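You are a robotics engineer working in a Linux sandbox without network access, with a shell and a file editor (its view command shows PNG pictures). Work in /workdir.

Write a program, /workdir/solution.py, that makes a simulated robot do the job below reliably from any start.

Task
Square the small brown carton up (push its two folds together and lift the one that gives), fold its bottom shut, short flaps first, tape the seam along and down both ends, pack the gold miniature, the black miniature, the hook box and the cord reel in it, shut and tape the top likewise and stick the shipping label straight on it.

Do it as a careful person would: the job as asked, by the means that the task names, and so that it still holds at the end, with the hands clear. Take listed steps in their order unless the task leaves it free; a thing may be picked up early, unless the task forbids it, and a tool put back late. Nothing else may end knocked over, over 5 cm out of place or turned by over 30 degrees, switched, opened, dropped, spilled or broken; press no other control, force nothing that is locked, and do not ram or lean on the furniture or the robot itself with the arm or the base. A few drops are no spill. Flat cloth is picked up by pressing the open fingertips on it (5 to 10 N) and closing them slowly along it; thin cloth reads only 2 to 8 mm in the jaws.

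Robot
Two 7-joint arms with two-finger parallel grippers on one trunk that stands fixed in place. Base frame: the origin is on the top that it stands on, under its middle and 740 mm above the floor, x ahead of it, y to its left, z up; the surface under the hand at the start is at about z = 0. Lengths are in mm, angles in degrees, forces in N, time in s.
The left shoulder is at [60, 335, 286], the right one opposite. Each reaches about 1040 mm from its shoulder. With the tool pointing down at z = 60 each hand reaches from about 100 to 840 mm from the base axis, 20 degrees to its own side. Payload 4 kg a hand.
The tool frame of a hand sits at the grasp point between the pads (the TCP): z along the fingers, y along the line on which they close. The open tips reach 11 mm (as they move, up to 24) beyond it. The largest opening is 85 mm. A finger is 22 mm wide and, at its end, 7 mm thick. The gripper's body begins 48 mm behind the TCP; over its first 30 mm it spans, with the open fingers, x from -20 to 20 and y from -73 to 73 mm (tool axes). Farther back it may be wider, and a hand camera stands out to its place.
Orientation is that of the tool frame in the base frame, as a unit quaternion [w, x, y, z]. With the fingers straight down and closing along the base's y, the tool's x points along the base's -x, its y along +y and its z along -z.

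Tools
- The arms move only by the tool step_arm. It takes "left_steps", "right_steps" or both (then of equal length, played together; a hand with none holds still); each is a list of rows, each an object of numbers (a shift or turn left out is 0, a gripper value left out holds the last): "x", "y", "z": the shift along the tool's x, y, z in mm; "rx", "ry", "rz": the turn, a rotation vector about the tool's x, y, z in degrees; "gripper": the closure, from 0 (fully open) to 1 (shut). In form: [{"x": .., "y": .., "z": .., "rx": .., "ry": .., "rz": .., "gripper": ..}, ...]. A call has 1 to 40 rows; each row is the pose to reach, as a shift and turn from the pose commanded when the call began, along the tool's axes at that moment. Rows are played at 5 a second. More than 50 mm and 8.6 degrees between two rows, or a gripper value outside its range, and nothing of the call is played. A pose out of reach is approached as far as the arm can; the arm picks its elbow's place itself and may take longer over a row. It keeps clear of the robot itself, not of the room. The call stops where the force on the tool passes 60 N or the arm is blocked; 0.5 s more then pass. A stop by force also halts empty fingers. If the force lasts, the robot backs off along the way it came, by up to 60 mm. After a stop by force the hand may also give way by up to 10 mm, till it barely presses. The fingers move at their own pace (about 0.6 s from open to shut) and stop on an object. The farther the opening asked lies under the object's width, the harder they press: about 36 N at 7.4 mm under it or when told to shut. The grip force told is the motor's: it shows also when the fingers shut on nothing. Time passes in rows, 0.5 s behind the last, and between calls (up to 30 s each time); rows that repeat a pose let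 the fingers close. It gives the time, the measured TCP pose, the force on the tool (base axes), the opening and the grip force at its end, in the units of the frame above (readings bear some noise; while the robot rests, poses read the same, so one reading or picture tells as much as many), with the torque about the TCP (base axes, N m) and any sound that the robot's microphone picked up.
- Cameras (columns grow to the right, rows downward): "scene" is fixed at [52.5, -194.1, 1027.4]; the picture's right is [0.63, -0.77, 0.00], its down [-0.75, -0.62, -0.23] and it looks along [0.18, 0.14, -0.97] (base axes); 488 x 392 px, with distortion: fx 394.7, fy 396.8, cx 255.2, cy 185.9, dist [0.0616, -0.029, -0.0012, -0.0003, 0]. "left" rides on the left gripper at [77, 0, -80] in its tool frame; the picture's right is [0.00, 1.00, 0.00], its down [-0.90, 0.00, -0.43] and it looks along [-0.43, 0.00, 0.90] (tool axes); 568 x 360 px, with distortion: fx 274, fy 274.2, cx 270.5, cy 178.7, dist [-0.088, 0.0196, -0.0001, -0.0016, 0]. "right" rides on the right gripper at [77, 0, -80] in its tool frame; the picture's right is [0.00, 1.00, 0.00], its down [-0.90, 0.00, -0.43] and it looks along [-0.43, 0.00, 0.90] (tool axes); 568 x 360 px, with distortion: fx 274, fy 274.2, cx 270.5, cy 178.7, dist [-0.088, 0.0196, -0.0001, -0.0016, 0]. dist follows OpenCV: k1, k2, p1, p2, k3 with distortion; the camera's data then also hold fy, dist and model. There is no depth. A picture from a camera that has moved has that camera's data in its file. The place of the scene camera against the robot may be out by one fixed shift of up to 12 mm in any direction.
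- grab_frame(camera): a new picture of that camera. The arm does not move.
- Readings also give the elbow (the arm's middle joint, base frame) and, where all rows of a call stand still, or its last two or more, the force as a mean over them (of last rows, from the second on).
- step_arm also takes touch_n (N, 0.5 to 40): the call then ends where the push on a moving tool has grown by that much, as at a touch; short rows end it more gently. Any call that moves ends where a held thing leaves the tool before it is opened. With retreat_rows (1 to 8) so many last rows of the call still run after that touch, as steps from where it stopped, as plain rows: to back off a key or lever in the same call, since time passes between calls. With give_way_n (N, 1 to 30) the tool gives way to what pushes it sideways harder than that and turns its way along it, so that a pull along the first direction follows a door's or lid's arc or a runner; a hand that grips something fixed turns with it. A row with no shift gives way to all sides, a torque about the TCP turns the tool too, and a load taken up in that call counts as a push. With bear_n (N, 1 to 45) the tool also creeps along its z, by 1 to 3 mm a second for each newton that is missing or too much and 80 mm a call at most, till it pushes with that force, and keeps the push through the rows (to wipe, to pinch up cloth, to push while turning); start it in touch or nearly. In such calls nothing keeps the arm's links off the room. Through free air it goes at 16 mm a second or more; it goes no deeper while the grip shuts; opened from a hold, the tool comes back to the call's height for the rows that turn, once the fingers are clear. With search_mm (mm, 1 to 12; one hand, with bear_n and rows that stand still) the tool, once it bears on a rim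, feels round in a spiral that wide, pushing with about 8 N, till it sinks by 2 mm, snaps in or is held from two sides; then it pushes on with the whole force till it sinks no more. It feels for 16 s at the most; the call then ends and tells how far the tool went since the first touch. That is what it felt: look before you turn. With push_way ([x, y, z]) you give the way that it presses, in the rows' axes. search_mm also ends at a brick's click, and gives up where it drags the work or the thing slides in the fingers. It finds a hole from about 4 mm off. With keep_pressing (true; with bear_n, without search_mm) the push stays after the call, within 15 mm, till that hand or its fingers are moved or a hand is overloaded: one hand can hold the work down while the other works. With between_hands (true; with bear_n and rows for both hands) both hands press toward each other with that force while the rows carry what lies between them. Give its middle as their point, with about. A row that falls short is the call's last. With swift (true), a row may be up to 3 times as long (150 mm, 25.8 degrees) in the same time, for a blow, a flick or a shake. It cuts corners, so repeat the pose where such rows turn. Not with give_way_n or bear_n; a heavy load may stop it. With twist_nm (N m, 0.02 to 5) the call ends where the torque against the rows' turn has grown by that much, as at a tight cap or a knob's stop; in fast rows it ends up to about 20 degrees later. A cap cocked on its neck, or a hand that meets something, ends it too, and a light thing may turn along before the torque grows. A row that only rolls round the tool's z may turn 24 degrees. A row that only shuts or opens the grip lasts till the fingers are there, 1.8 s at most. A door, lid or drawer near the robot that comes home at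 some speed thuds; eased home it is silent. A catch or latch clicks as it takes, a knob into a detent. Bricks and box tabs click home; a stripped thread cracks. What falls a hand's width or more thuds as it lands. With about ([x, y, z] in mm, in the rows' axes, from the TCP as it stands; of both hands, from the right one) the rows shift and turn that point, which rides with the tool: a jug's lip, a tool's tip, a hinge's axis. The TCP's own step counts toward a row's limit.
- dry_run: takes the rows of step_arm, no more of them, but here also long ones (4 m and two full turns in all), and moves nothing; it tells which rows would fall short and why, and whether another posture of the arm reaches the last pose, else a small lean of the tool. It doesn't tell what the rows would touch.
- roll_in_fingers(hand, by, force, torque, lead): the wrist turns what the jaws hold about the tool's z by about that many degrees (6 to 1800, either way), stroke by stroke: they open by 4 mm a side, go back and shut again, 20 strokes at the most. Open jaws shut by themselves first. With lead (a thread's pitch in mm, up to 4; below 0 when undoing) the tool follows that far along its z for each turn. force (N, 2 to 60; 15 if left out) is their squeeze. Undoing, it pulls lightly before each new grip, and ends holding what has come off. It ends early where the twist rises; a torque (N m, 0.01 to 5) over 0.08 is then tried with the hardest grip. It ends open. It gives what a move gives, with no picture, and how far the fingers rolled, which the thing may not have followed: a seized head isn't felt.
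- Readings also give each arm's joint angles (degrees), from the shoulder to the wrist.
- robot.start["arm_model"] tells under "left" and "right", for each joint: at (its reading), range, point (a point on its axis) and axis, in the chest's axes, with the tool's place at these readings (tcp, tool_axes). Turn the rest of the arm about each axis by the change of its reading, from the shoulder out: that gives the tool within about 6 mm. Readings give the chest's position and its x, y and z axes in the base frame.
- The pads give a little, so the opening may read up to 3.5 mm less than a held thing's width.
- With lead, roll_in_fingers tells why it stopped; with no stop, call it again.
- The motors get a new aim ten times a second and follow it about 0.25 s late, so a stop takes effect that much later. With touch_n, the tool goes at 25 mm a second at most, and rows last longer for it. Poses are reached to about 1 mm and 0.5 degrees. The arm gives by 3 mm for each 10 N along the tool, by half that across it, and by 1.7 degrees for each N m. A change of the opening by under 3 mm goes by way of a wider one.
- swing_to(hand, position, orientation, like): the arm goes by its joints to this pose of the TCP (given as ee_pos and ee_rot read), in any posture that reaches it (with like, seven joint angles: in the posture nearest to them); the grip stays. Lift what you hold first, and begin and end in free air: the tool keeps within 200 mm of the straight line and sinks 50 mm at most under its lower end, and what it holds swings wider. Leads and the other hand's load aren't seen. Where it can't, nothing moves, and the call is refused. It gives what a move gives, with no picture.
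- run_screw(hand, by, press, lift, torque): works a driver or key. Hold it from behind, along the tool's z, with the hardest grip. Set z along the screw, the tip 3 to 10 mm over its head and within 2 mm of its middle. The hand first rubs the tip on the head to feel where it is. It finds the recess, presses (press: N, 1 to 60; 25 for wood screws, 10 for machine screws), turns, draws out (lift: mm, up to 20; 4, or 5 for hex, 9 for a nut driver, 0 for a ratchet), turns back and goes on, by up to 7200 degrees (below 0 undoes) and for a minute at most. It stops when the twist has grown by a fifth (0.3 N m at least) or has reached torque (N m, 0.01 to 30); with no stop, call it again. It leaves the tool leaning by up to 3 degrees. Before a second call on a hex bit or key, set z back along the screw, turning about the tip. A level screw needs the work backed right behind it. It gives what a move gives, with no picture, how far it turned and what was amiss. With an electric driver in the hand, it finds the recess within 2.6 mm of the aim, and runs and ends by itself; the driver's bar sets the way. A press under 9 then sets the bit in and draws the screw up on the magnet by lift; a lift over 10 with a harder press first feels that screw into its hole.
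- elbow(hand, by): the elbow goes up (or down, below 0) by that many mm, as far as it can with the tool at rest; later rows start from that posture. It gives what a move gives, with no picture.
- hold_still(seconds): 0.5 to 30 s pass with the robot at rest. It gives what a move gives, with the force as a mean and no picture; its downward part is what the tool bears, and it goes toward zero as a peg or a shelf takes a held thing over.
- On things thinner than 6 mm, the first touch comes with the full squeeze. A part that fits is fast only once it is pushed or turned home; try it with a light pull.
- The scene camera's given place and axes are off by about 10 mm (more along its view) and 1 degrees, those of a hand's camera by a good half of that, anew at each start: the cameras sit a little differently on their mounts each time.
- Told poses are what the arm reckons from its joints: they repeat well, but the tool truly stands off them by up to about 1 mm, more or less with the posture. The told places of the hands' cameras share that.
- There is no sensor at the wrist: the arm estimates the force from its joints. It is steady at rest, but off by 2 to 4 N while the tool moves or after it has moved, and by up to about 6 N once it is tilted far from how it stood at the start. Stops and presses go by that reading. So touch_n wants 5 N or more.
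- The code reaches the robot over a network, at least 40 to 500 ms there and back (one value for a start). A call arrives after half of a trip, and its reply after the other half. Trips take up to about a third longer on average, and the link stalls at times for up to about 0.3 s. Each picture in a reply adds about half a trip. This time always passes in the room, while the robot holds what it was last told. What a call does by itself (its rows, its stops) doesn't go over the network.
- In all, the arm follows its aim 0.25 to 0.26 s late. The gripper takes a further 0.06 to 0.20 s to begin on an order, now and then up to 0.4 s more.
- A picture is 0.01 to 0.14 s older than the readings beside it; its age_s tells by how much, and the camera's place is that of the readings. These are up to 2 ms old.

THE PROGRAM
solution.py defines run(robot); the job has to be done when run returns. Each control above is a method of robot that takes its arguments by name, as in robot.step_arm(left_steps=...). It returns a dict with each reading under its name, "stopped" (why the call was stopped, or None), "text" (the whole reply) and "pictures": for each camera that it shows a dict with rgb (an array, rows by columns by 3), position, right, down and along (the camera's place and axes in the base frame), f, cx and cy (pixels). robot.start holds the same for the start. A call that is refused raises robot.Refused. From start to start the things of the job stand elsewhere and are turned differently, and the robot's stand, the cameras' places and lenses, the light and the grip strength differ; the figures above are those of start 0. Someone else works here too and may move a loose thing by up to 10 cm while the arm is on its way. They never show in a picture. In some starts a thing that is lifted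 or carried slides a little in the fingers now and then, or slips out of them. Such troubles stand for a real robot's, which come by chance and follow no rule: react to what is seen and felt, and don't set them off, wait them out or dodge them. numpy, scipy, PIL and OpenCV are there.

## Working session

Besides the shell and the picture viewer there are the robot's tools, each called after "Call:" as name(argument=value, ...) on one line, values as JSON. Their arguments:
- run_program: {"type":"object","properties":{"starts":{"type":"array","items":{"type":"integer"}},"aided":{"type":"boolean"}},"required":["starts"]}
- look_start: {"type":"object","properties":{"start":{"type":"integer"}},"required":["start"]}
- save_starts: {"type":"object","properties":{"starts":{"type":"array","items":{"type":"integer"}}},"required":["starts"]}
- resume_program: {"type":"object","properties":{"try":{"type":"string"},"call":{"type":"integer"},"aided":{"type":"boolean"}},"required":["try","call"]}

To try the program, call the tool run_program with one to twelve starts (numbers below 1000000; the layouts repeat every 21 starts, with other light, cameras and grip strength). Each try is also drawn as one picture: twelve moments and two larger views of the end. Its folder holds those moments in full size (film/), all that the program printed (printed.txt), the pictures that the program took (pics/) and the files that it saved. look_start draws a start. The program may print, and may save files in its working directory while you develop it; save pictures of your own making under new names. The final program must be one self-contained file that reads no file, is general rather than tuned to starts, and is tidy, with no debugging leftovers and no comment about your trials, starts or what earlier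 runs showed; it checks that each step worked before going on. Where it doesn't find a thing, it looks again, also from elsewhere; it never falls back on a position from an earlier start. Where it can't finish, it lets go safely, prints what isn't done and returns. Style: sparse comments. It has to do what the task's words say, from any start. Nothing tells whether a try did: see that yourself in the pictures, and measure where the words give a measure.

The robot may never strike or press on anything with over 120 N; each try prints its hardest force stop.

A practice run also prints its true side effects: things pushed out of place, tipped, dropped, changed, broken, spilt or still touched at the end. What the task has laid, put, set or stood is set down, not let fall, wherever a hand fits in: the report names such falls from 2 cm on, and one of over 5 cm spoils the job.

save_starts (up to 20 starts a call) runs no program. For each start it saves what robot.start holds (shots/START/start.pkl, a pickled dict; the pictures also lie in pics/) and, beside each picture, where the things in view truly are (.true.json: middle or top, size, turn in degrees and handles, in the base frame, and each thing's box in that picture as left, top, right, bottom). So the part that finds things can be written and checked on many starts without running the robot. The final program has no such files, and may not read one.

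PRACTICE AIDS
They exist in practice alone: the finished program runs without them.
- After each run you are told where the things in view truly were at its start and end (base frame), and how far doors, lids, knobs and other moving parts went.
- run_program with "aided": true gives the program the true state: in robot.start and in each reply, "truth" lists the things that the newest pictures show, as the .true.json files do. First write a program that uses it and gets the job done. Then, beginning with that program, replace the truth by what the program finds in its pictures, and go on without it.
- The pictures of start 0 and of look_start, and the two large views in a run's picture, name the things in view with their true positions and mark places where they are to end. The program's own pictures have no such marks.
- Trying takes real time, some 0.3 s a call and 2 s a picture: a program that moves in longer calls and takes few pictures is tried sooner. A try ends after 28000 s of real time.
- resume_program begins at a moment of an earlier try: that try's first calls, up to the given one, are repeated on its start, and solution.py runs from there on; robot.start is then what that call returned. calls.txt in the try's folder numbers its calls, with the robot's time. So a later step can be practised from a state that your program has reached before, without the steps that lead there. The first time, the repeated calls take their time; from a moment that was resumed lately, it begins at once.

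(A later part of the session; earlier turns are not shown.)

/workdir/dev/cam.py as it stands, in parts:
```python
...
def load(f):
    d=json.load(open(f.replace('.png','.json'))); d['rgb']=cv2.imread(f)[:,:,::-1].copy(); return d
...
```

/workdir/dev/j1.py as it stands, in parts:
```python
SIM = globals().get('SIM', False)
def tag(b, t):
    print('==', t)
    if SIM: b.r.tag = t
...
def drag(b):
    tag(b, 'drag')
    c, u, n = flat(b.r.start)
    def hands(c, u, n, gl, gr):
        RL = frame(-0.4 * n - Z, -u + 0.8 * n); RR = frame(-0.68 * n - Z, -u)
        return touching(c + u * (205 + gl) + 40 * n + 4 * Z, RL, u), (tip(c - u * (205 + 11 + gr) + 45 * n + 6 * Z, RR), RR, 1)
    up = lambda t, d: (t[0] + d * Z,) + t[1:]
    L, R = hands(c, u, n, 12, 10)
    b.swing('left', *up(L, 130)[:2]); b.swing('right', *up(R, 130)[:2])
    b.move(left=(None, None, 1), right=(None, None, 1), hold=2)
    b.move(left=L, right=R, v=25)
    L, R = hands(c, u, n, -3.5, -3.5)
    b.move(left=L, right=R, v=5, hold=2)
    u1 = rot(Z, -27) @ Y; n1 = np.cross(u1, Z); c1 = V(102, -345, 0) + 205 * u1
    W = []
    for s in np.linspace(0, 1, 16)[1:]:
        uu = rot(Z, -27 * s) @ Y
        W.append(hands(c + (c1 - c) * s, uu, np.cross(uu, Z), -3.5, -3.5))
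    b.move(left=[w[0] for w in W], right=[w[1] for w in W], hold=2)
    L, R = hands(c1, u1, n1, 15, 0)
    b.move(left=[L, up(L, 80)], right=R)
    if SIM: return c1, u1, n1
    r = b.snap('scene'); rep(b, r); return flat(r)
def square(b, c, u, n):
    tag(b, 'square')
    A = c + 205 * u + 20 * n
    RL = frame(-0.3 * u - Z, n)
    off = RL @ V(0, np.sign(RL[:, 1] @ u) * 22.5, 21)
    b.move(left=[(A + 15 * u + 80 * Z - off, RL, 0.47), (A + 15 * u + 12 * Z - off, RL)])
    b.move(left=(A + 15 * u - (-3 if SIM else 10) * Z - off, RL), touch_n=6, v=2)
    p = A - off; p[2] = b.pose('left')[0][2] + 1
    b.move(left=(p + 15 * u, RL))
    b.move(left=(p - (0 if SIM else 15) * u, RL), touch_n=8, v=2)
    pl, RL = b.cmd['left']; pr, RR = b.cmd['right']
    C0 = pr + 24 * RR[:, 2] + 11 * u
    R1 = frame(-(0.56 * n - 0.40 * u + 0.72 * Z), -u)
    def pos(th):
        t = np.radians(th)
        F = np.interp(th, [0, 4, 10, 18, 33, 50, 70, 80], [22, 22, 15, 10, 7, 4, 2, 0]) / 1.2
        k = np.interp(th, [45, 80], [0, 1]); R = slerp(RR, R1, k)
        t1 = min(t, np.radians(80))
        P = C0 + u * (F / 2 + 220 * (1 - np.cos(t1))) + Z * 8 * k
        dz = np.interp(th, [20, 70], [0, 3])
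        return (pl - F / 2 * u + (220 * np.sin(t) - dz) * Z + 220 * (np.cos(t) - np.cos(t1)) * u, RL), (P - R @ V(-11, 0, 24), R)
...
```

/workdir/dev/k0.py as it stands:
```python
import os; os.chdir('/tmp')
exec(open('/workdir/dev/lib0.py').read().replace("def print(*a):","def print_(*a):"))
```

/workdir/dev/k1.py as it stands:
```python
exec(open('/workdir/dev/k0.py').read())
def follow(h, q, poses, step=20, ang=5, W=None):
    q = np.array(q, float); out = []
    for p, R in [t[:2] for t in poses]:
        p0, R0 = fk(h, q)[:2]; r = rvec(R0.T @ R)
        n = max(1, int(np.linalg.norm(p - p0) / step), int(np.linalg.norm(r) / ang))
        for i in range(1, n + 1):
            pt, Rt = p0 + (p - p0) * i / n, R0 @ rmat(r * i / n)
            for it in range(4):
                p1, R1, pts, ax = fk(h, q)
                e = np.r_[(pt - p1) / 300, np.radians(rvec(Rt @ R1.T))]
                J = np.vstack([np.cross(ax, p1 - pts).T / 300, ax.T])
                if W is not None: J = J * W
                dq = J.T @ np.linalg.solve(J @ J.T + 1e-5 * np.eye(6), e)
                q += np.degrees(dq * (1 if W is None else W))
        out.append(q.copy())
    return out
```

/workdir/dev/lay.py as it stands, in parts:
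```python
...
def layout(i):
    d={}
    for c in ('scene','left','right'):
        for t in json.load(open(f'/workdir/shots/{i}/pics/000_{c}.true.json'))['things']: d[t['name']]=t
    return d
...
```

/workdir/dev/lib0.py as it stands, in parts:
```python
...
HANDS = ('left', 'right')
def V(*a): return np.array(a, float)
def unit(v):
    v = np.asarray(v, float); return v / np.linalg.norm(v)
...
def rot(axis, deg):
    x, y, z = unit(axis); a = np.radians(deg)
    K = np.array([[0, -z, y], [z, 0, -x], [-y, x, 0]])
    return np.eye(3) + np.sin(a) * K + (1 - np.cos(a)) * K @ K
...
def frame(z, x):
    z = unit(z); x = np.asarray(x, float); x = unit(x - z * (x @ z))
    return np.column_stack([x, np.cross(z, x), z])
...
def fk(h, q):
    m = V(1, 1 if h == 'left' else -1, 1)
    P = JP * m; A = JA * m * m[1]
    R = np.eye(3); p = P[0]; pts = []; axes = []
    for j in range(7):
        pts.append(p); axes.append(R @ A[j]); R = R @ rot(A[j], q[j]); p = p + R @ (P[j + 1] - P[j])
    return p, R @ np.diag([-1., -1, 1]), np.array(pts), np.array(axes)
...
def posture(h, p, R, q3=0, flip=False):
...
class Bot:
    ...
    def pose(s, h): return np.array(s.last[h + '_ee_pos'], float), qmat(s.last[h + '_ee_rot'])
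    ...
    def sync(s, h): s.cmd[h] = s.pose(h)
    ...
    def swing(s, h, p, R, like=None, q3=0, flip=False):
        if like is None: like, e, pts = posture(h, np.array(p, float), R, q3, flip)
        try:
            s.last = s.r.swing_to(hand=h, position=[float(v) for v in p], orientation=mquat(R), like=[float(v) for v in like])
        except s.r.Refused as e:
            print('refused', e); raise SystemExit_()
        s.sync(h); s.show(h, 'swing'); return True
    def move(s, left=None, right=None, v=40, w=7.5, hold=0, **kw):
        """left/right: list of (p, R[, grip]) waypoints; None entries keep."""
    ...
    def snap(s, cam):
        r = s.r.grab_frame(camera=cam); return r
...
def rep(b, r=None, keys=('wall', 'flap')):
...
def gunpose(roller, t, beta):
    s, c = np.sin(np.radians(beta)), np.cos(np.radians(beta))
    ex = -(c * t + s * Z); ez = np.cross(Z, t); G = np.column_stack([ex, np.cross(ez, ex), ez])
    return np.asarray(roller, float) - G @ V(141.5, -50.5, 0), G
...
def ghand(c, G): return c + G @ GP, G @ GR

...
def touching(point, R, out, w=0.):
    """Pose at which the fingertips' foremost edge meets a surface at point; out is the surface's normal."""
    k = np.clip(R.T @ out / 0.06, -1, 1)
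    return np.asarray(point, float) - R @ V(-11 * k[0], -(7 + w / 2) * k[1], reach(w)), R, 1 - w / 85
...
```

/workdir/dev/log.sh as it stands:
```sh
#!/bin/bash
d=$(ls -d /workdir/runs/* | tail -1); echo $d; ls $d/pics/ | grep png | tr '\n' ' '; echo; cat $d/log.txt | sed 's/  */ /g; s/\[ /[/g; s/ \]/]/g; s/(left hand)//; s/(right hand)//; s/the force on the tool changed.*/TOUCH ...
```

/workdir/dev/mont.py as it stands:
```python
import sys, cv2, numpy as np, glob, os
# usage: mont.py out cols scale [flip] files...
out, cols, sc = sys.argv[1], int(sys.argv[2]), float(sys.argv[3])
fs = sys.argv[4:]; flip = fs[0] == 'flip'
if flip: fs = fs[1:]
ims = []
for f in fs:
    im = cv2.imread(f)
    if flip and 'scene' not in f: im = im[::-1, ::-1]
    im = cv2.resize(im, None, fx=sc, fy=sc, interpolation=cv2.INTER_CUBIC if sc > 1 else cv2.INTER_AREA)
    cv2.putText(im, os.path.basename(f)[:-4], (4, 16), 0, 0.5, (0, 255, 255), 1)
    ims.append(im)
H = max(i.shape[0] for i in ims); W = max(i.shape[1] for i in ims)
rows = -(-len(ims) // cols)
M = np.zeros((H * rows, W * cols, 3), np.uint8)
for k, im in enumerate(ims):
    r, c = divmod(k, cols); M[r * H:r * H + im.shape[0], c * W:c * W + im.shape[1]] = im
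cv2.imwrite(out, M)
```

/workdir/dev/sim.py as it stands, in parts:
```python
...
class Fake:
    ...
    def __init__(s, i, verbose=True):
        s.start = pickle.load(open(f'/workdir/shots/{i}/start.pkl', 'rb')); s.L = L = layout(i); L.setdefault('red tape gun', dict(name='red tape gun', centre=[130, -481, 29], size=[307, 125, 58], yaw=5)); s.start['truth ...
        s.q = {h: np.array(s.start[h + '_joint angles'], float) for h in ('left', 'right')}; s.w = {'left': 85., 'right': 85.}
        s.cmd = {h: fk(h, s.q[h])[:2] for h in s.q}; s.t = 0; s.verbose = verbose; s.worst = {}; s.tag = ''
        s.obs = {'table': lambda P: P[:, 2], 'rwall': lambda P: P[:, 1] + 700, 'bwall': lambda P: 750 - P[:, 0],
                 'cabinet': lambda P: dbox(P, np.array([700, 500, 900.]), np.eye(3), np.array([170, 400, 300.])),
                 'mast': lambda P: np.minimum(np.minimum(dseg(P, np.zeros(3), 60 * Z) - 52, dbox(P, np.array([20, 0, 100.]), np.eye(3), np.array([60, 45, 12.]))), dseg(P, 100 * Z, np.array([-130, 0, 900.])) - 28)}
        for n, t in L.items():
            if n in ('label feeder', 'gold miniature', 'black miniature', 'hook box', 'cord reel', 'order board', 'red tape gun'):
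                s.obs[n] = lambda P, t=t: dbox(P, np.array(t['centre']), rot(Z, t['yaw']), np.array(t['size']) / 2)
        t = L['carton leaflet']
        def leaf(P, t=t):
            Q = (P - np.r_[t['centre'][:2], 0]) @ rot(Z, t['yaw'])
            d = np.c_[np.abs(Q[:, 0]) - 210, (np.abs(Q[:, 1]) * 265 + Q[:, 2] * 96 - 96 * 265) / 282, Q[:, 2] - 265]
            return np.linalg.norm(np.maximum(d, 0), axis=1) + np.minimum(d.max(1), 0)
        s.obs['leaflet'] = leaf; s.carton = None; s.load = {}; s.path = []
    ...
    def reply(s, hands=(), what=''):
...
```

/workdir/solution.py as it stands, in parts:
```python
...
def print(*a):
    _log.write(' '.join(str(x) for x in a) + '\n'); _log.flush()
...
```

```bash
cd /workdir; dev/log.sh 150 | sed -n '/== grasp/,$p' | sed 's/ q \[[^]]*\]//'
```

```text
== grasp
 62.0 move r p [167.9 -234.1 172.3] d [-1. 0. -1.6] F [-1.1 -1. 0.6] w 0.0 
 63.2 move r p [179.4 -213. 172.] d [-0.4 -0.3 -1.9] F [-1.6 -0.8 0.7] w 0.0 
 69.3 move l p [273.1 -5.6 159.7] d [0.5 1.1 -0.3] F [-3.3 -1.4 6.6] w 85.1 
 T bW=89 body [266.0, -15.0, 114.0] yaw 63.0 tilt 91 lW=91 rW=91
 70.5 move l p [273.6 -6. 159.3] d [2.3 3.4 -0.7] F [-0.2 4. 6.1] w 86.6 
 70.5 move r p [179.7 -211.5 172.3] d [-1.9 -2.3 -1.6] F [-6. -8.9 1.2] w 0.0 
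 T bW=90 body [267.0, -15.0, 114.0] yaw 63.0 tilt 91 lW=90 rW=90
 T bW=90 body [267.0, -15.0, 114.0] yaw 63.0 tilt 91 lW=90 rW=90
== turn
 75.4 move l p [316. -26.7 158.1] d [2.9 4. -1.9] F [-1.8 6.5 5.3] w 86.6 
 75.4 move r p [221.9 -232.5 172.6] d [-1.5 -2. -1.3] F [-4. -6.6 0.9] w 0.0 
 T bW=91 body [267.0, -16.0, 159.0] yaw 154.0 tilt 90 in [224.0, -103.0, 203.0] 154.0 lW=89 rW=89
 T bW=91 body [267.0, -16.0, 159.0] yaw 154.0 tilt 90 in [224.0, -103.0, 203.0] 154.0 lW=89 rW=89
 77.2 move l p [316.4 -27. 145.1] d [3.3 3.7 0.1] F [-2.1 3.2 9.1] w 86.6 
 77.2 move r p [222. -232.7 158.3] d [-1.4 -2.2 -0.6] F [-4.5 -6. 4.1] w 0.0 
 T bW=91 body [267.0, -16.0, 146.0] yaw 154.0 tilt 90 in [225.0, -103.0, 191.0] 154.0 lW=89 rW=89
== yaw
 78.6 move l p [322.1 -12.2 144.1] d [-0.1 0.7 -0.9] F [-5.7 -3.3 5.1] w 84.7 
 78.6 move r p [213.6 -249. 157.4] d [-0.8 -0.7 -1.5] F [-2. -0.2 -0.1] w 0.0 
 T bW=91 body [267.0, -17.0, 147.0] yaw 154.0 tilt 90 in [225.0, -105.0, 191.0] 154.0 lW=89 rW=89
 80.5 move l p [336.6 15.5 364.8] d [0.8 1.7 -0.2] F [-2.3 0.1 1.3] w 68.1 
 80.5 move r p [205.2 -264.5 347.9] d [-0.1 1.6 -1.] F [-1.2 -0.8 0.9] w 68.5 
 83.8 swing l p [266.8 -18. 344.5] d [0. 0. 0.] F [-0.7 0.9 2.] w 67.7 
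 94.5 swing r p [180.3 -188. 345.2] d [0. 0. 0.] F [0.1 1.3 -1.3] w 68.5 
 T bW=91 body [267.0, -17.0, 147.0] yaw 154.0 tilt 90 in [225.0, -105.0, 191.0] 154.0 lW=89 rW=89
 95.9 move l p [267.3 -18.7 280.] d [0.6 -0.4 0.] F [1.3 -0.2 1.6] w 68.1 
 95.9 move r p [180.5 -186.9 279.7] d [0. 0.7 -0.3] F [-1. 0.6 0.1] w 68.5 
 97.9 move l p [267.3 -17.2 280.6] d [0.6 1.1 0.6] F [2.7 1.6 2.5] w 3.7 
 97.9 move r p [179.9 -187.9 279.5] d [-0.6 -0.3 -0.5] F [-2. -2.6 0.3] w 3.7 
 T bW=92 body [268.0, -16.0, 146.0] yaw 153.0 tilt 90 in [225.0, -103.0, 191.0] 153.0 lW=88 rW=88
 101.6 move l p [335.7 -99.8 280.5] d [0.7 0.2 0.5] F [2.8 -0.2 1.6] w 3.7 
 101.6 move r p [144.4 -99.8 279.8] d [-0.6 0.2 -0.2] F [-2.7 1.1 -0.5] w 3.7 
 T bW=91 body [337.0, -100.0, 147.0] yaw 90.0 tilt 90 in [241.0, -101.0, 191.0] 90.0 lW=89 rW=89
 103.2 move l p [334.8 -99.7 280.4] d [-0.2 0.3 0.4] F [1.7 0. 0.8] w 42.9 
 103.2 move r p [144.9 -99.4 280.] d [-0.1 0.6 0.] F [-0.1 0.5 0.1] w 42.9 
 T bW=92 body [337.0, -100.0, 147.0] yaw 91.0 tilt 90 in [240.0, -101.0, 191.0] 91.0 lW=88 rW=88
 104.4 move l p [334.9 -99.7 346.4] d [-0.1 0.3 1.4] F [0.2 0.8 -0.2] w 42.9 
 104.4 move r p [144.3 -99.4 345.] d [-0.7 0.6 0.] F [0.6 0.5 -0.5] w 42.9 
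== shorts
 112.6 swing l p [240.4 57.6 359.4] d [0. 0. 0.] F [0.7 -1.9 1.7] w 42.9 
 118.2 swing r p [239.9 -257.2 359.] d [0. 0. 0.] F [-0.2 -0.2 0.5] w 42.9 
 119.8 move l p [239.6 47.1 278.3] d [-0.4 -0. -0.8] F [-0.9 -0.5 1.1] w 0.0 
 119.8 move r p [239.6 -246.9 278.8] d [-0.4 0.2 -0.3] F [-0.9 -0.6 0.8] w 0.0 
 123.0 move l p [239.7 -17.7 260.2] d [-0.3 0.3 0.2] F [-0.5 3.5 4.7] w 0.0 
 123.0 move r p [240.8 -183.2 261.3] d [0.8 -1.2 1.3] F [1.5 -4.4 3.3] w 0.0 
 T bW=94 body [337.0, -109.0, 146.0] yaw 89.0 tilt 90 in [240.0, -107.0, 191.0] 89.0 lB=45 rB=46
 126.0 move l p [240.6 -40.3 212.5] d [0.6 -0.4 1.4] F [-1.3 -0.3 6.7] w 0.0 
 126.0 move r p [240.4 -160. 212.4] d [0.4 0.1 1.3] F [0.1 -2. 4.6] w 0.0 
 T bW=92 body [338.0, -107.0, 146.0] yaw 88.0 tilt 90 in [241.0, -104.0, 191.0] 88.0 lB=100 rB=99
 128.7 move l p [239.7 -13.5 263.2] d [-0.3 -0.1 -0.8] F [0.2 -0.7 2.1] w 0.0 
 128.7 move r p [239.7 -186.7 264.2] d [-0.3 -0.1 0.2] F [0. -0.9 0.2] w 0.0 
 T bW=92 body [337.0, -107.0, 147.0] yaw 88.0 tilt 90 in [240.0, -104.0, 191.0] 88.0 lB=52 rB=51
 130.4 move l p [239.7 -40.1 211.6] d [-0.3 -0.2 0.5] F [-1.9 0.4 7.1] w 0.0 
 130.4 move r p [239.9 -160.3 212.2] d [-0.1 -0.2 1.1] F [0.4 -1.5 4.3] w 0.0 
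 133.8 move l p [239.6 -47.6 169.7] d [-0.4 -0.9 0.] F [1. -3.2 3.8] w 0.0 
 133.8 move r p [240.1 -152.8 170.5] d [0.1 0.5 0.8] F [-0.7 2.4 1.] w 0.0 
 T bW=92 body [338.0, -107.0, 147.0] yaw 88.0 tilt 90 in [241.0, -104.0, 191.0] 88.0 lB=133 lW=88 rB=133 rW=88
 137.5 move l p [239.4 -32.1 240.3] d [-0.6 0.4 -0.2] F [-0.5 -1.5 0.6] w 0.0 
 137.5 move r p [239.8 -168.2 240.5] d [-0.2 -0.7 0.] F [0.2 -0.4 0.8] w 0.0 
 T bW=92 body [337.0, -106.0, 147.0] yaw 88.0 tilt 90 in [241.0, -103.0, 191.0] 88.0 lB=72 lW=88 rB=72 rW=88
 138.6 move l p [239.9 -29.5 335.1] d [-0.1 0. -0.7] F [-1.2 -1.2 1.6] w 0.0 
 138.6 move r p [240. -170.5 335.8] d [0. -0. -0.] F [-1.5 -1.6 0.4] w 0.0 
 T bW=92 body [337.0, -106.0, 147.0] yaw 88.0 tilt 90 in [241.0, -103.0, 191.0] 88.0 lB=72 rB=72
```

```bash
cd /workdir; grep -h -o '{"name": "red tape gun[^}]*}' shots/10/pics/*.true.json runs/013_start8/pics/*.json 2>/dev/null | head -3; python3 -c "
import sys; sys.path.insert(0,'dev')
from lay import *
print(layout(10)['red tape gun'])"; sed -n '/^def run/,$p' runs/013_start8/solution.py; cat runs/013_start8/log.txt | sed 's/  */ /g' | cut -c1-170 | head -20
```

```text
{"name": "red tape gun", "centre": [200.0, -533.0, 29.0], "size": [307.0, 125.0, 58.0], "yaw": 1.0, "tilt": 0, "foot_top_z": [0.0, 58.0], "handles": [[107.0, -552.0, 29.0]]}
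{"name": "red tape gun", "centre": [200.0, -533.0, 29.0], "size": [307.0, 125.0, 58.0], "yaw": 1.0, "tilt": 0, "foot_top_z": [0.0, 58.0], "handles": [[107.0, -552.0, 29.0]], "box": [-2, -18, 117, 108]}
{"name": "red tape gun", "centre": [200.0, -533.0, 29.0], "size": [307.0, 125.0, 58.0], "yaw": 1.0, "tilt": 0, "foot_top_z": [0.0, 58.0], "handles": [[107.0, -552.0, 29.0]], "box": [391, 48, 455, 159]}
{'name': 'red tape gun', 'centre': [200.0, -533.0, 29.0], 'size': [307.0, 125.0, 58.0], 'yaw': 1.0, 'tilt': 0, 'foot_top_z': [0.0, 58.0], 'handles': [[107.0, -552.0, 29.0]], 'box': [-2, -18, 117, 108]}
def run(robot):
    b = Bot(robot)
    def gun(r):
        for t in r['truth']:
            if 'gun' in t['name'] or 'tape' in t['name']: print('   G', {k: v for k, v in t.items() if k not in ('box', 'size')})
    def tq(): print('   F', b.last['right_force'], 'T', b.last['right_torque'], b.last['right_grip_force'], b.last.get('sound'))
    G = rot(Z, 5); c = V(130, -481, 29)
    p, R = ghand(c, G)
    like = V(-136, 29, 0, 138, 148, -56, -10)
    b.swing('right', V(200, -560, 300), rot(Z, -60) @ DOWN, like=V(-60, 10, 0, 110, 130, -50, 0))
    b.swing('right', p + 120 * Z, R, like=like)
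    b.move(right=(None, None, 0.35), hold=2); b.snap('right'); tq()
    b.move(right=(p, R), v=20, hold=1); b.snap('right'); tq()
    b.move(right=(None, None, 1), hold=4); tq()
    b.move(right=(p + 150 * Z, R), v=15, hold=4); tq(); gun(b.snap('right'))
    t = unit(V(-0.5, -0.87, 0))
    p, R = ghand(*gunpose(V(235, -60, 200), t, 70))
    b.swing('right', V(150, -560, 330), rot(Z, 50) @ rot(Y, 35) @ G @ GR, like=V(-90, 10, 0, 130, 130, -60, 60))
    b.swing('right', p, R, like=V(12, 10, 0, 128, 132, -69, 158))
    b.move(right=(None, None), hold=3); tq()
    b.swing('left', *lookat(V(150, 100, 220), V(215, -100, 60), -Z))
    gun(b.snap('left')); gun(b.snap('scene'))
    b.move(right=ghand(*gunpose(V(235, -60, 50), t, 70)), hold=3); tq(); gun(b.snap('left'))
 11.4 swing r p [ 200.3 -560.1 300.4] d [0. 0. 0.] F [-0.2 0.5 0.1] w 85.1 q [-120 -5 -55 110 175 -73 7] 
 14.8 swing r p [ 79.8 -502.3 149. ] d [0. 0. 0.] F [ 1.2 -0.7 0.6] w 85.1 q [-133 25 4 137 148 -61 -12] 
 16.2 move r p [ 79.8 -502.3 149. ] d [0. 0. 0.] F [ 1.3 -0.4 1. ] w 55.1 q [-133 25 4 137 148 -61 -12] 
 F [1.3, -0.4, 1.0] T [0.1, 0.24, 0.26] 0.0 None
 18.4 move r p [ 79.9 -502.8 29. ] d [ 0.2 -0.3 0. ] F [ 1.9 0.3 -0.4] w 55.1 q [-137 50 -1 138 136 -38 8] 
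 F [1.9, 0.3, -0.4] T [0.0, 0.25, 0.02] 0.1 None
 20.5 move r p [ 79.8 -502.8 29.1] d [ 0.1 -0.3 0.1] F [ 1.2 -0.1 0. ] w 21.8 q [-137 50 -1 138 136 -38 7] 
 F [1.2, -0.1, 0.0] T [0.13, 0.32, 0.2] 23.5 None
 23.8 move r p [ 79.6 -502.2 179. ] d [-0.1 0.3 0. ] F [-0.1 0.2 -2.6] w 21.8 q [-131 20 6 135 150 -67 -15] 
 F [-0.1, 0.2, -2.6] T [-0.26, 0.47, 0.08] 22.8 None
 G {'name': 'red tape gun', 'centre': [129.0, -480.0, 179.0], 'yaw': 5.0, 'tilt': 0, 'foot_top_z': [149.0, 208.0], 'handles': [[38.0, -506.0, 179.0]]}
 30.1 swing r p [ 149.3 -560.5 330.1] d [0. 0. 0.] F [ 0.1 -0.3 -4.2] w 21.8 q [-174 -14 -78 104 164 -90 -28] 
 40.9 swing r p [217.4 -89.9 393. ] d [0. 0. 0.] F [-1.7 -0.2 -2.9] w 21.8 q [ 11 3 -1 107 139 -97 152] 
 42.3 move r p [217.5 -90.1 393.1] d [ 0.1 -0.2 0.1] F [-1.3 -0.4 -3. ] w 21.8 q [ 11 3 -1 107 139 -97 152] 
 F [-1.3, -0.4, -3.0] T [0.03, -0.15, -0.16] 23.2 None
 59.2 swing l p [183. -0.2 183.5] d [0. 0. 0.] F [-0.9 -1.5 2.2] w 85.1 q [ 59 3 -9 139 -7 11 -170] 
 G {'name': 'red tape gun', 'centre': [243.0, -65.0, 347.0], 'yaw': 37.0, 'tilt': 83, 'foot_top_z': [179.0, 515.0], 'handles': [[208.0, -99.0, 429.0]]}
 G {'name': 'red tape gun', 'centre': [243.0, -65.0, 347.0], 'yaw': 37.0, 'tilt': 83, 'foot_top_z': [179.0, 515.0], 'handles': [[208.0, -99.0, 429.0]]}
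 61.4 move r p [217.9 -90. 243.6] d [0.2 0.1 0.3] F [-2. -1.9 -2.9] w 22.6 q [ 10 16 -2 124 138 -74 171] 
 F [-2.0, -1.9, -2.9] T [0.24, -0.11, -0.31] 22.4 None
```

```bash
cd /workdir; cat > /tmp/t.py <<'EOF'
exec(open('/workdir/dev/k1.py').read())
for c,yaw in ((V(130,-481,29),5),(V(200,-533,29),1),(V(130,-481,29),-10),(V(130,-481,29),20)):
    p,R=ghand(c,rot(Z,yaw)); print(c,yaw)
    for q3 in (-40,-20,0,20,40):
        q,e,pts=posture('right',p+100*Z,R,q3); q2=follow('right',q,[(p,R)])[0]
        print('  ',q3,np.round(q),round(e,4),np.round(q2),fk('right',q2)[2][3])
for roller,beta in ((V(240,25,146),82),(V(240,0,210),80),(V(240,-100,210),65),(V(240,-220,210),40),(V(240,-222,146),35),(V(240,25,50),82),(V(240,-222,50),35)):
    p,R=ghand(*gunpose(roller,-Y,beta)); q,e,pts=posture('right',p,R,0); print(roller,beta,np.round(q),pts[3],pts[5])
EOF
python3 /tmp/t.py
```

```text
[ 130. -481.   29.] 5
   -40 [-166.   36.  -40.  137.  -14.   46.  143.] 0.0 [-159.   56.  -31.  138.   -8.   27.  146.] [-264.7 -447.8  526.2]
   -20 [-151.   31.  -20.  137.  -25.   51.  159.] 0.0 [-150.   52.  -19.  138.  -27.   30.  167.] [-229.8 -487.9  546.8]
   0 [-136.   29.    0.  138.  -32.   56.  170.] 0.0 [-139.   50.   -4.  139.  -42.   37.  184.] [-186.5 -535.1  558.3]
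   20 [-121.   30.   20.  138.  -37.   62.  180.] 0.0001 [-126.   50.   13.  139.  -52.   47.  198.] [-135.5 -587.3  555.4]
   40 [-107.   33.   40.  139.  -41.   69. -171.] 0.0 [-114.   53.   31.  139.  -58.   58. -152.] [ -81.3 -639.1  533.9]
[ 200. -533.   29.] 1
   -40 [-150.   35.  -40.  140.  -33.   36.  144.] 0.0002 [-147.   59.  -36.  141.  -33.   14.  153.] [-242.3 -519.6  508.9]
   -20 [-136.   30.  -20.  140.  -45.   44.  159.] 0.0 [-139.   54.  -24.  141.  -56.   22.  178.] [-197.7 -549.9  535.4]
   0 [-120.   28.    0.  141.  -51.   51.  168.] 0.0 [-124.   50.   -5.  141.  -68.   36.  193.] [-126.7 -594.4  554.7]
   20 [-105.   29.   20.  141.  -54.   59.  175.] 0.0001 [-110.   51.   14.  142.  -73.   50.  200.] [ -55.8 -635.1  551.5]
   40 [ -91.   33.   40.  142.  -56.   68. -178.] 0.0 [ -97.   54.   32.  142.  -74.   64. -155.] [  11.1 -670.1  528.8]
[ 130. -481.   29.] -10
   -40 [-179.   34.  -40.  144.  -20.   40.  147.] 0.0 [-172.   58.  -31.  145.  -15.   16.  151.] [-291.2 -375.8  513. ]
   -20 [-164.   29.  -20.  145.  -30.   45.  163.] 0.0 [-165.   55.  -21.  146.  -36.   20.  175.] [-272.4 -412.4  530.4]
   0 [-149.   27.    0.  145.  -37.   51.  174.] 0.0 [-155.   52.   -7.  146.  -53.   28.  195.] [-241.7 -467.7  544.8]
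   20 [-134.   28.   20.  146.  -41.   57. -177.] 0.0 [-141.   52.   11.  147.  -62.   41. -151.] [-200.3 -536.1  544.4]
   40 [-120.   31.   40.  146.  -43.   64. -168.] 0.0 [-128.   55.   29.  147.  -66.   54. -142.] [-157.2 -600.9  523.6]
[ 130. -481.   29.] 20
   -40 [-154.   38.  -40.  130.   -9.   53.  141.] 0.0 [-148.   55.  -32.  131.   -3.   36.  143.] [-234.2 -507.7  528.6]
   -20 [-140.   33.  -20.  130.  -20.   56.  156.] 0.0 [-138.   51.  -18.  131.  -20.   38.  162.] [-186.3 -544.   551.6]
   0 [-125.   31.    0.  131.  -28.   61.  168.] 0.0 [-127.   49.   -2.  131.  -34.   44.  178.] [-133.3 -582.   561.9]
   20 [-110.   32.   20.  131.  -34.   66.  178.] 0.0001 [-114.   50.   15.  132.  -44.   52.  192.] [ -74.7 -621.6  557.6]
   40 [ -96.   36.   40.  132.  -38.   73. -172.] 0.0 [-101.   53.   32.  132.  -52.   62. -157.] [ -12.6 -661.1  535.1]
[240.  25. 146.] 82 [ 40.  31.   0.  75. -33. 106. -36.] [ 230.3 -196.5  646.7] [458.9   0.7 559. ]
[240.   0. 210.] 80 [ 36.  26.   0.  72. -34. 114. -37.] [ 210.8 -227.1  664.9] [458.9 -38.7 621.9]
[ 240. -100.  210.] 65 [ 12.  15.   0.  93. -29. 114.  -3.] [ 167.  -312.8  692.4] [ 458.9 -244.   597.8]
[ 240. -220.  210.] 40 [-25.  24.   0.  98. -13. 119.  47.] [ 215.3 -408.3  669. ] [ 458.8 -514.4  500.7]
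[ 240. -222.  146.] 35 [-28.  34.   0. 102. -11. 109.  55.] [ 263.  -444.1  636.3] [ 458.8 -540.6  409.9]
[240.  25.  50.] 82 [ 40.  36.   0.  85. -32.  93. -28.] [ 255.3 -175.8  625.1] [458.9   0.7 463. ]
[ 240. -222.   50.] 35 [-28.  44.   0. 106. -10.  95.  58.] [ 317.3 -472.9  586.5] [ 458.8 -540.6  313.9]
```

```bash
cd /workdir; cat > /tmp/t.py <<'EOF'
exec(open('/workdir/dev/k1.py').read())
for H in (196,101):
 for az in (0,):
  t=rot(Z,az)@-Y
  for c in (V(240,-100,0),V(210,-100,0)):
    path=[(-122,-55,82),(-122,0,82),(-100,12,80),(0,12,65),(100,12,45),(122,0,37),(122,-55,35),(122,-60,55)]
    P=[ghand(*gunpose(c+t*a+(H+z)*Z,t,be)) for a,z,be in path]
    for q3 in (-60,-40,-20,0,20,40,60):
        q,e,pts=posture('right',*P[0],q3); Q=np.array(follow('right',q,P))
        print(H,az,c[:2],q3,'q6',np.round(Q[:,5]),'end',np.round(Q[-2]),'elbow',np.round(fk('right',Q[0])[2][3]),np.round(fk('right',Q[-2])[2][3]))
EOF
python3 /tmp/t.py | sed 's/\. / /g; s/  */ /g' | head -21
```

```text
196 0 [ 240 -100.] -60 q6 [ 95 102 102 101 108 110 105 102.] end [-68 62 -77 101 5 105 -0.] elbow [ 343 -292 595.] [ 188 -675 490.]
196 0 [ 240 -100.] -40 q6 [ 97 105 106 108 114 114 105 104.] end [-53 41 -38 102 -5 105 33.] elbow [ 298 -263 626.] [ 219 -549 608.]
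196 0 [ 240 -100.] -20 q6 [101 108 109 111 117 116 108 107.] end [-35 35 -10 102 -10 108 50.] elbow [ 261 -231 642.] [ 253 -470 632.]
196 0 [ 240 -100.] 0 q6 [105 112 113 114 119 118 110 109.] end [-21 34 11 103 -12 110 61.] elbow [ 231 -197 647.] [ 280 -418 633.]
196 0 [ 240 -100.] 20 q6 [110 117 118 117 121 120 112 110.] end [-10 36 27 103 -13 112 70.] elbow [ 203 -162 644.] [ 304 -379 625.]
196 0 [ 240 -100.] 40 q6 [116 123 123 120 123 121 113 112.] end [ -2 38 39 104 -14 113 78.] elbow [ 178 -121 632.] [ 323 -348 614.]
196 0 [ 240 -100.] 60 q6 [124 130 130 124 124 122 115 114.] end [ 2 41 47 104 -15 115 83.] elbow [157 -73 605.] [ 338 -327 602.]
196 0 [ 210 -100.] -60 q6 [ 91 99 99 100 107 109 103 100.] end [-72 59 -76 106 4 103 2.] elbow [ 327 -294 609.] [ 163 -674 506.]
196 0 [ 210 -100.] -40 q6 [ 94 102 103 107 114 113 104 103.] end [-52 36 -33 107 -5 104 39.] elbow [ 280 -266 639.] [ 207 -528 627.]
196 0 [ 210 -100.] -20 q6 [ 98 105 107 111 117 115 106 105.] end [-33 32 -4 108 -9 106 55.] elbow [ 242 -235 653.] [ 243 -455 644.]
196 0 [ 210 -100.] 0 q6 [102 109 111 113 118 116 107 107.] end [-19 32 16 108 -10 107 65.] elbow [ 211 -204 658.] [ 271 -407 642.]
196 0 [ 210 -100.] 20 q6 [107 114 115 115 120 118 109 109.] end [ -8 34 32 109 -11 109 74.] elbow [ 183 -170 655.] [ 295 -370 633.]
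196 0 [ 210 -100.] 40 q6 [113 120 120 118 121 119 110 110.] end [ -1 37 43 109 -12 110 81.] elbow [ 157 -132 644.] [ 315 -342 620.]
196 0 [ 210 -100.] 60 q6 [121 127 127 121 122 120 111 112.] end [ 3 39 50 109 -12 111 86.] elbow [132 -84 619.] [ 329 -323 609.]
101 0 [ 240 -100.] -60 q6 [ 83 89 89 87 97 101 97 90.] end [-67 73 -73 104 16 97 -1.] elbow [ 381 -291 556.] [ 209 -703 412.]
101 0 [ 240 -100.] -40 q6 [84 91 92 91 98 99 93 88.] end [-53 53 -40 105 2 93 31.] elbow [ 333 -255 597.] [ 255 -601 542.]
101 0 [ 240 -100.] -20 q6 [ 88 95 96 96 101 101 94 90.] end [-36 46 -12 105 -7 94 51.] elbow [ 292 -216 618.] [ 301 -511 580.]
101 0 [ 240 -100.] 0 q6 [ 92 99 100 99 104 103 96 93.] end [-22 45 9 106 -13 96 64.] elbow [ 256 -176 625.] [ 334 -447 583.]
101 0 [ 240 -100.] 20 q6 [ 98 105 105 103 106 106 99 96.] end [-12 47 25 106 -16 99 74.] elbow [ 224 -134 621.] [ 361 -398 572.]
101 0 [ 240 -100.] 40 q6 [105 111 111 107 109 108 101 99.] end [ -4 50 37 107 -19 101 82.] elbow [193 -88 603.] [ 381 -360 556.]
101 0 [ 240 -100.] 60 q6 [115 121 120 113 111 110 104 102.] end [ 1 53 45 107 -21 104 88.] elbow [165 -35 567.] [ 397 -332 537.]
```

```bash
cd /workdir; python3 - <<'EOF'
s=open('dev/j1.py').read()
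s=s[:s.index('def job')]
s+='''
up = lambda t, d: (t[0] + d * Z,) + t[1:]
def longs(b, c, H):
    tag(b, 'longs'); yh = -80
    RL = frame(-V(-0.5, 0.5, 0.707), Z); RR = frame(-V(0.5, 0, 0.866), X)
    def hand(s, a, r=64, gap=0):
        t = np.radians(a); o = s * X; out = o * np.cos(t) + Z * np.sin(t)
        P = c + 95 * o + yh * Y + H * Z + r * (Z * np.cos(t) - o * np.sin(t)) + (2 + gap) * out
        return touching(P, RL if s < 0 else RR, out)
    b.swing('right', *up(hand(1, 0, gap=25), 80)[:2]); b.swing('left', *up(hand(-1, 0, gap=25), 80)[:2])
    b.move(left=hand(-1, 0, gap=15), right=hand(1, 0, gap=15), v=20)
    for a0, a1 in ((0, 10), (10, 20), (20, 45), (45, 90)):
        A = np.arange(a0, a1 + 1, 5)
        b.move(left=[hand(-1, a) for a in A], right=[hand(1, a) for a in A], v=8, hold=2)
        if not SIM: rep(b, b.snap('scene') if a1 in (10, 90) else None)
    d = unit(V(1, 1, 0)); P = c + (yh + 31) * Y + (H + 2) * Z
    W = [touching(P - d * (85 - w) / 2 + 4 * Z, RL, Z, w) for w in (15, 30, 45, 60, 72, 85)]
    b.move(left=W + [touching(P - 4 * Z, RL, Z, 85)], v=6, hold=2); rep(b)
    b.move(right=up(hand(1, 90), 150)); rep(b)
    if not SIM: rep(b, b.snap('scene'))
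def fetch(b, c=V(130, -481, 29), yaw=5):
    tag(b, 'fetch')
    p, R = ghand(c, rot(Z, yaw))
    b.swing('right', V(200, -540, 300), rot(Z, 180) @ frame(-Z, V(0.3, 0.7, 0)))
    b.swing('right', p + 200 * Z, R, q3=-40)
    b.move(right=[(p + 100 * Z, R, 0.35), (p, R)], v=25, hold=1)
    b.move(right=(None, None, 1), hold=4)
    b.move(right=(p + 250 * Z, R), v=25)
def job(robot, b):
    c = V(241, -103, 0)
    if SIM: b.r.q['left'] = V(45, -1, -7, 108, -19, 55, -133); b.r.q['right'] = V(-14, -18, -15, 120, -30, 79, -84); b.last = b.r.reply(); b.r.cmd = {h: b.pose(h) for h in HANDS}; b.sync('left'); b.sync('right')
    longs(b, c, 196)
    fetch(b)
    g = lambda a, z, be: ghand(*gunpose(c - Y * a + (198 + z) * Z, -Y, be))
    b.swing('right', *g(-170, 120, 82), q3=-45)
    if not SIM: rep(b, b.snap('scene'))
'''
open('dev/j1.py','w').write(s)
EOF
cat dev/lib0.py dev/j1.py > solution.py; python3 dev/sim.py solution.py 8 | tail -19
```

```text
   4.3 longs swing r[17,27,0,70,-9,112,-18]
   8.8 longs swing l[109,11,0,104,51,55,-91] l.wrist/mast=-54
  10.5 longs  l[109,17,3,113,61,44,-106] r[17,28,0,83,-9,98,-16] l.wrist/mast=-56
  12.4 longs  l[106,16,4,114,62,41,-104] r[18,25,-1,88,-9,95,-17] l.wrist/mast=-51
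  14.1 longs  l[105,16,5,115,63,39,-104] r[18,24,-1,91,-9,94,-17] l.wrist/mast=-34
  16.8 longs  l[101,16,6,114,64,35,-100] r[19,22,-1,96,-9,90,-18] l.wrist/mast=-25
  20.5 longs  l[100,20,11,119,77,28,-113] r[20,20,-2,106,-10,81,-18] l.wrist/mast=12
  24.4 longs  l[97,20,15,124,91,22,-123] arms finger/finger=9
  25.9 longs  r[20,12,-2,88,-11,108,-23] arms camera/knuckle=11 arms camera/finger=4
  30.7 fetch swing r[-57,-6,0,114,0,73,-57]
  41.9 fetch swing r[-170,16,-40,130,-22,72,146]
  44.6 fetch  r[-157,55,-28,138,-13,27,151] r.finger/red tape gun=-31
  46.3 fetch  r[-157,55,-28,138,-13,27,151] r.finger/red tape gun=-34
  49.0 fetch  r[-174,8,-42,125,-24,84,146] r.finger/red tape gun=-27 r.q1=18
  61.2 fetch swing r[31,41,-45,32,-20,125,-78] r.wrist/rwall=-63 r.q1=18 r.q6=9
```

```bash
cd /workdir; cat dev/cam.py; python3 - <<'EOF'
import json, numpy as np
def ray(f,px):
    d=json.load(open(f)); r,dn,a=[np.array(d[k]) for k in('right','down','along')]
    import cv2
    K=np.array([[d['f'],0,d['cx']],[0,d.get('fy',d['f']),d['cy']],[0,0,1]])
    x,y=cv2.undistortPoints(np.array([[px]],float),K,np.array(d['dist']))[0,0]
    p=np.array(d['position']); v=x*r+y*dn+a
    return (p+v*(-p[1]/v[1])).round()
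for px in ((510,130),(530,65),(548,0),(490,130),(527,0),(455,143)): print(px,ray('runs/016_start8/pics/026_left.json',px))
for px in ((150,260),(75,278),(0,298)): print(px,ray('start0/pics/000_scene.json',px))
EOF
python3 dev/mont.py a.png 4 0.7 shots/{1,2,3,4,6,7,10,14}/pics/000_scene.png
```

```text
import json, numpy as np, cv2
def load(f):
    d=json.load(open(f.replace('.png','.json'))); d['rgb']=cv2.imread(f)[:,:,::-1].copy(); return d
def proj(c,P):
    P=np.asarray(P,float); R=np.array([c['right'],c['down'],c['along']]); q=(P-np.array(c['position']))@R.T
    x=q[...,0]/q[...,2]; y=q[...,1]/q[...,2]; k1,k2,p1,p2,k3=c['dist']; r=x*x+y*y; s=1+r*(k1+r*(k2+r*k3))
    return np.stack([c['f']*(x*s+2*p1*x*y+p2*(r+2*x*x))+c['cx'], c['fy']*(y*s+p1*(r+2*y*y)+2*p2*x*y)+c['cy']],-1)
def rect(c,o,ex,ey,w,h,s):
    i,j=np.meshgrid((np.arange(w)-w/2)/s,(np.arange(h)-h/2)/s)
    uv=proj(c,np.array(o)+i[...,None]*ex+j[...,None]*ey).astype(np.float32)
    return cv2.remap(c['rgb'],uv[...,0],uv[...,1],cv2.INTER_CUBIC)
(510, 130) [ 22.   0. 124.]
(530, 65) [ 13.   0. 193.]
(548, 0) [ 11.   0. 254.]
(490, 130) [ 80.  -0. 129.]
(527, 0) [ 65.   0. 245.]
(455, 143) [150.   0. 122.]
(150, 260) [-55.   0. 190.]
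(75, 278) [-102.    0.  462.]
(0, 298) [-128.    0.  594.]
```

View /workdir/a.png

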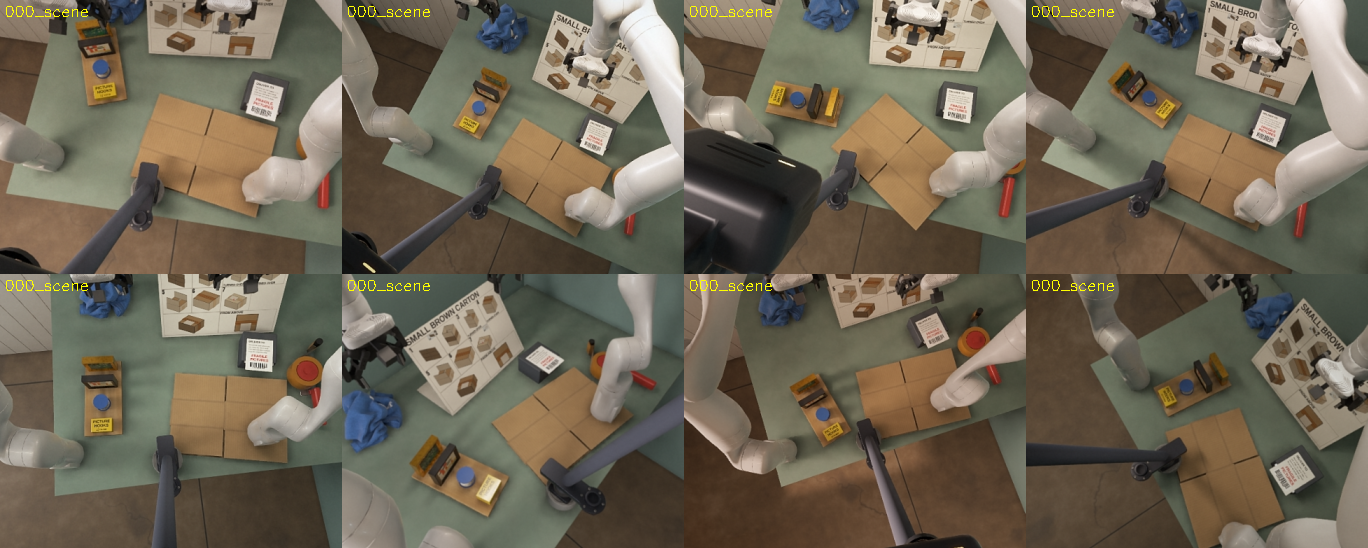

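```bash
cd /workdir; python3 - <<'EOF'
import json, numpy as np, cv2
from scipy.optimize import least_squares
def ray(f,px):
    d=json.load(open(f)); r,dn,a=[np.array(d[k]) for k in('right','down','along')]
    K=np.array([[d['f'],0,d['cx']],[0,d.get('fy',d['f']),d['cy']],[0,0,1]])
    x,y=cv2.undistortPoints(np.array([[px]],float)/0.7,K,np.array(d['dist']))[0,0]
    return np.array(d['position']), x*r+y*dn+a
obs={1:[(140,197),(60,266)],4:[(110,190),(0,222)],7:[(240,182),(341,122)],14:[(125,182),(0,186)],2:[(140,188),(30,258)]}
for i,ps in obs.items():
    for px in ps:
        p,v=ray(f'shots/{i}/pics/000_scene.json',px); print(i,p.round(),(p+v*(-p[1]/v[1])).round())
EOF
```

```text
1 [ -53.  -99. 1042.] [-41.   0. 224.]
1 [ -53.  -99. 1042.] [-118.    0.  725.]
4 [ -40. -218. 1026.] [-31.  -0. 214.]
4 [ -40. -218. 1026.] [-123.    0.  643.]
7 [-106.  302.  883.] [-23.   0. 297.]
7 [-106.  302.  883.] [-112.    0.  592.]
14 [  37. -186. 1016.] [-42.   0. 127.]
14 [  37. -186. 1016.] [-161.    0.  579.]
2 [ -12. -126. 1064.] [-12.   0. 236.]
2 [ -12. -126. 1064.] [-122.   -0.  745.]
```

```bash
cd /workdir; sed -i 's/np.array(\[-130, 0, 900.\])) - 28/np.array([-165, 0, 900.])) - 24/' dev/sim.py; python3 - <<'EOF'
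s=open('dev/j1.py').read()
s=s.replace("RL = frame(-V(-0.5, 0.5, 0.707), Z)","RL = frame(-V(-0.4, 0.4, 0.82), Z)")
s=s.replace("b.move(right=up(hand(1, 90), 150)); rep(b)","p = b.cmd['right'][0]; b.move(right=[(p + V(25, 0, 30), RR), (p + V(70, -60, 150), RR)]); rep(b)")
s=s.replace("b.swing('right', V(200, -540, 300), rot(Z, 180) @ frame(-Z, V(0.3, 0.7, 0)))","b.swing('right', V(250, -450, 330), frame(-Z, X))")
s=s.replace("b.swing('right', p + 200 * Z, R, q3=-40)","b.swing('right', p + 160 * Z, R, q3=-35)")
s=s.replace("    b.move(right=(p + 250 * Z, R), v=25)\n","    b.move(right=(p + 160 * Z, R), v=25)\n    b.swing('right', V(250, -450, 330), frame(-Z, X))\n")
s=s.replace("    b.swing('right', *g(-170, 120, 82), q3=-45)\n","""    b.move(right=[(V(335, -300, 400), None), (V(335, 20, 400), None)])
    b.swing('right', *g(-170, 10, 80), q3=-45)
""")
open('dev/j1.py','w').write(s)
EOF
cat dev/lib0.py dev/j1.py > solution.py; python3 dev/sim.py solution.py 8 | tail -19
```

```text
   4.3 longs swing r[17,27,0,70,-9,112,-18]
   8.3 longs swing l[103,12,0,95,34,58,-72] l.wrist/mast=17
  10.0 longs  l[103,16,2,105,40,46,-81] r[17,28,0,83,-9,98,-16] l.wrist/mast=11
  11.9 longs  l[100,15,3,106,40,43,-78] r[18,25,-1,88,-9,95,-17] l.wrist/mast=17
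  13.6 longs  l[98,15,3,106,40,42,-77] r[18,24,-1,91,-9,94,-17]
  16.1 longs  l[95,17,4,107,39,38,-73] r[19,22,-1,96,-9,90,-18]
  20.0 longs  l[92,20,7,110,42,30,-74] r[20,20,-2,106,-10,81,-18]
  23.9 longs  l[88,19,9,115,45,23,-73] arms finger/finger=6 arms camera/body=7
  25.6 longs  r[12,19,2,79,-6,112,-11]
  28.9 fetch swing r[-33,-12,0,112,0,79,33]
  36.4 fetch swing r[-164,22,-35,133,-22,62,148]
  38.7 fetch  r[-156,54,-26,138,-16,28,154] r.finger/red tape gun=-31
  40.4 fetch  r[-156,54,-26,138,-16,28,154] r.finger/red tape gun=-34
  42.5 fetch  r[-164,22,-35,133,-21,62,148] r.finger/red tape gun=-29
  50.1 fetch swing r[-33,-12,0,112,0,79,33]
  53.4 fetch  r[24,24,-48,66,18,97,-67]
  56.2 fetch swing r[21,38,-45,61,-18,105,-61]
```

Call:
resume_program(try="020_start8", call=52, aided=true)

```text
start 8: the program ran to its end; ended at 173 s after 12 calls; force stops 0; side effects: none; picture: runs/021_start8/film.png
truly, at the start (base frame, mm): gold miniature middle [143.0, 219.0, 51.0], turned 89.0 degrees; small brown carton inside top [70.0, -71.0, 99.0], turned -90.0 degrees; black miniature middle [208.0, 217.0, 51.0], turned 89.0 degrees; hook box middle [356.0, 213.0, 24.0], turned 89.0 degrees; cord reel middle [277.0, 215.0, 30.0], turned 89.0 degrees; shipping label middle [339.0, -346.0, 75.0], turned -90.0 degrees; carton leaflet middle [540.0, -166.0, 133.0], turned -90.0 degrees; label feeder middle [365.0, -346.0, 38.0], turned -90.0 degrees; small brown carton front top flap middle [214.0, -71.0, 2.0], turned to 0.0 degrees (shut 90.0, open 0.0); small brown carton left top flap middle [210.0, -56.0, 9.0], turned to 0.0 degrees (shut 90.0, open 0.0); small brown carton back top flap middle [214.0, -261.0, 12.0], turned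 to 0.0 degrees (shut 90.0, open 0.0); order board middle [253.0, 216.0, 6.0], turned 89.0 degrees; blue team shirt middle [654.0, 221.0, 31.0], its own corners (two of the hem, then the upper outer ends) [[686.0, 232.0, 9.0], [660.0, 239.0, 1.0], [596.0, 307.0, 1.0], [681.0, 121.0, 2.0]], the middle of its top edge [610.0, 204.0, 2.0], 21% lying open; small brown carton left wall middle [115.0, -56.0, 9.0], turned to 2.0 degrees (shut 90.0, open 0.0); small brown carton back wall middle [115.0, -261.0, 12.0], turned to 178.0 degrees (shut 90.0, open 0.0)
truly, at the end (base frame, mm): small brown carton middle [426.0, -94.0, 146.0], turned 91.0 degrees; gold miniature middle [143.0, 219.0, 51.0], turned 89.0 degrees; small brown carton inside top [329.0, -95.0, 191.0], turned 91.0 degrees; black miniature middle [208.0, 217.0, 51.0], turned 89.0 degrees; hook box middle [356.0, 213.0, 24.0], turned 89.0 degrees; cord reel middle [277.0, 215.0, 30.0], turned 89.0 degrees; shipping label middle [339.0, -346.0, 75.0], turned -90.0 degrees; small brown carton back bottom flap middle [233.0, -91.0, 245.0], turned to 1.3 degrees (shut 90.0, open 0.0); small brown carton back wall middle [232.0, -91.0, 146.0], turned to 91.8 degrees (shut 90.0, open 0.0); small brown carton left bottom flap middle [331.0, -158.0, 208.0], turned to 71.6 degrees (shut 90.0, open 0.0); small brown carton left wall middle [330.0, -204.0, 146.0], turned to 88.2 degrees (shut 90.0, open 0.0); small brown carton right bottom flap middle [326.0, -26.0, 208.0], turned to 72.3 degrees (shut 90.0, open 0.0); small brown carton front bottom flap middle [424.0, -94.0, 245.0], turned to 1.3 degrees (shut 90.0, open 0.0); small brown carton back top flap middle [227.0, -91.0, 48.0], turned to -5.7 degrees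 (shut 90.0, open 0.0); small brown carton left top flap middle [330.0, -205.0, 51.0], turned to -1.4 degrees (shut 90.0, open 0.0); small brown carton front top flap middle [422.0, -94.0, 48.0], turned to 4.5 degrees (shut 90.0, open 0.0)
truly, parts that move: small brown carton front top flap turns from 90 (shut) to 0 (open) degrees: 0 at the start, -0.4 to 6.3 on the way, 4.5 at the end; small brown carton left top flap turns from 90 (shut) to 0 (open) degrees: 0 at the start, -1.4 to 0.1 on the way, -1.4 at the end; small brown carton back top flap turns from 90 (shut) to 0 (open) degrees: 0 at the start, -5.7 to 1.7 on the way, -5.7 at the end; small brown carton left wall turns from 90 (shut) to 0 (open) degrees: 2 at the start, 2 to 127.1 on the way, 88.2 at the end; small brown carton back wall turns from 90 (shut) to 0 (open) degrees: 178 at the start, 52.9 to 178 on the way, 91.8 at the end; small brown carton left bottom flap turns from 90 (shut) to 0 (open) degrees: 0 at the start, 0 to 133.2 on the way, 71.6 at the end; small brown carton front bottom flap turns from 90 (shut) to 0 (open) degrees: 0 at the start, -1.5 to 7 on the way, 1.3 at the end; small brown carton back bottom flap turns from 90 (shut) to 0 (open) degrees: 0 at the start, -1.5 to 7 on the way, 1.3 at the end
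```

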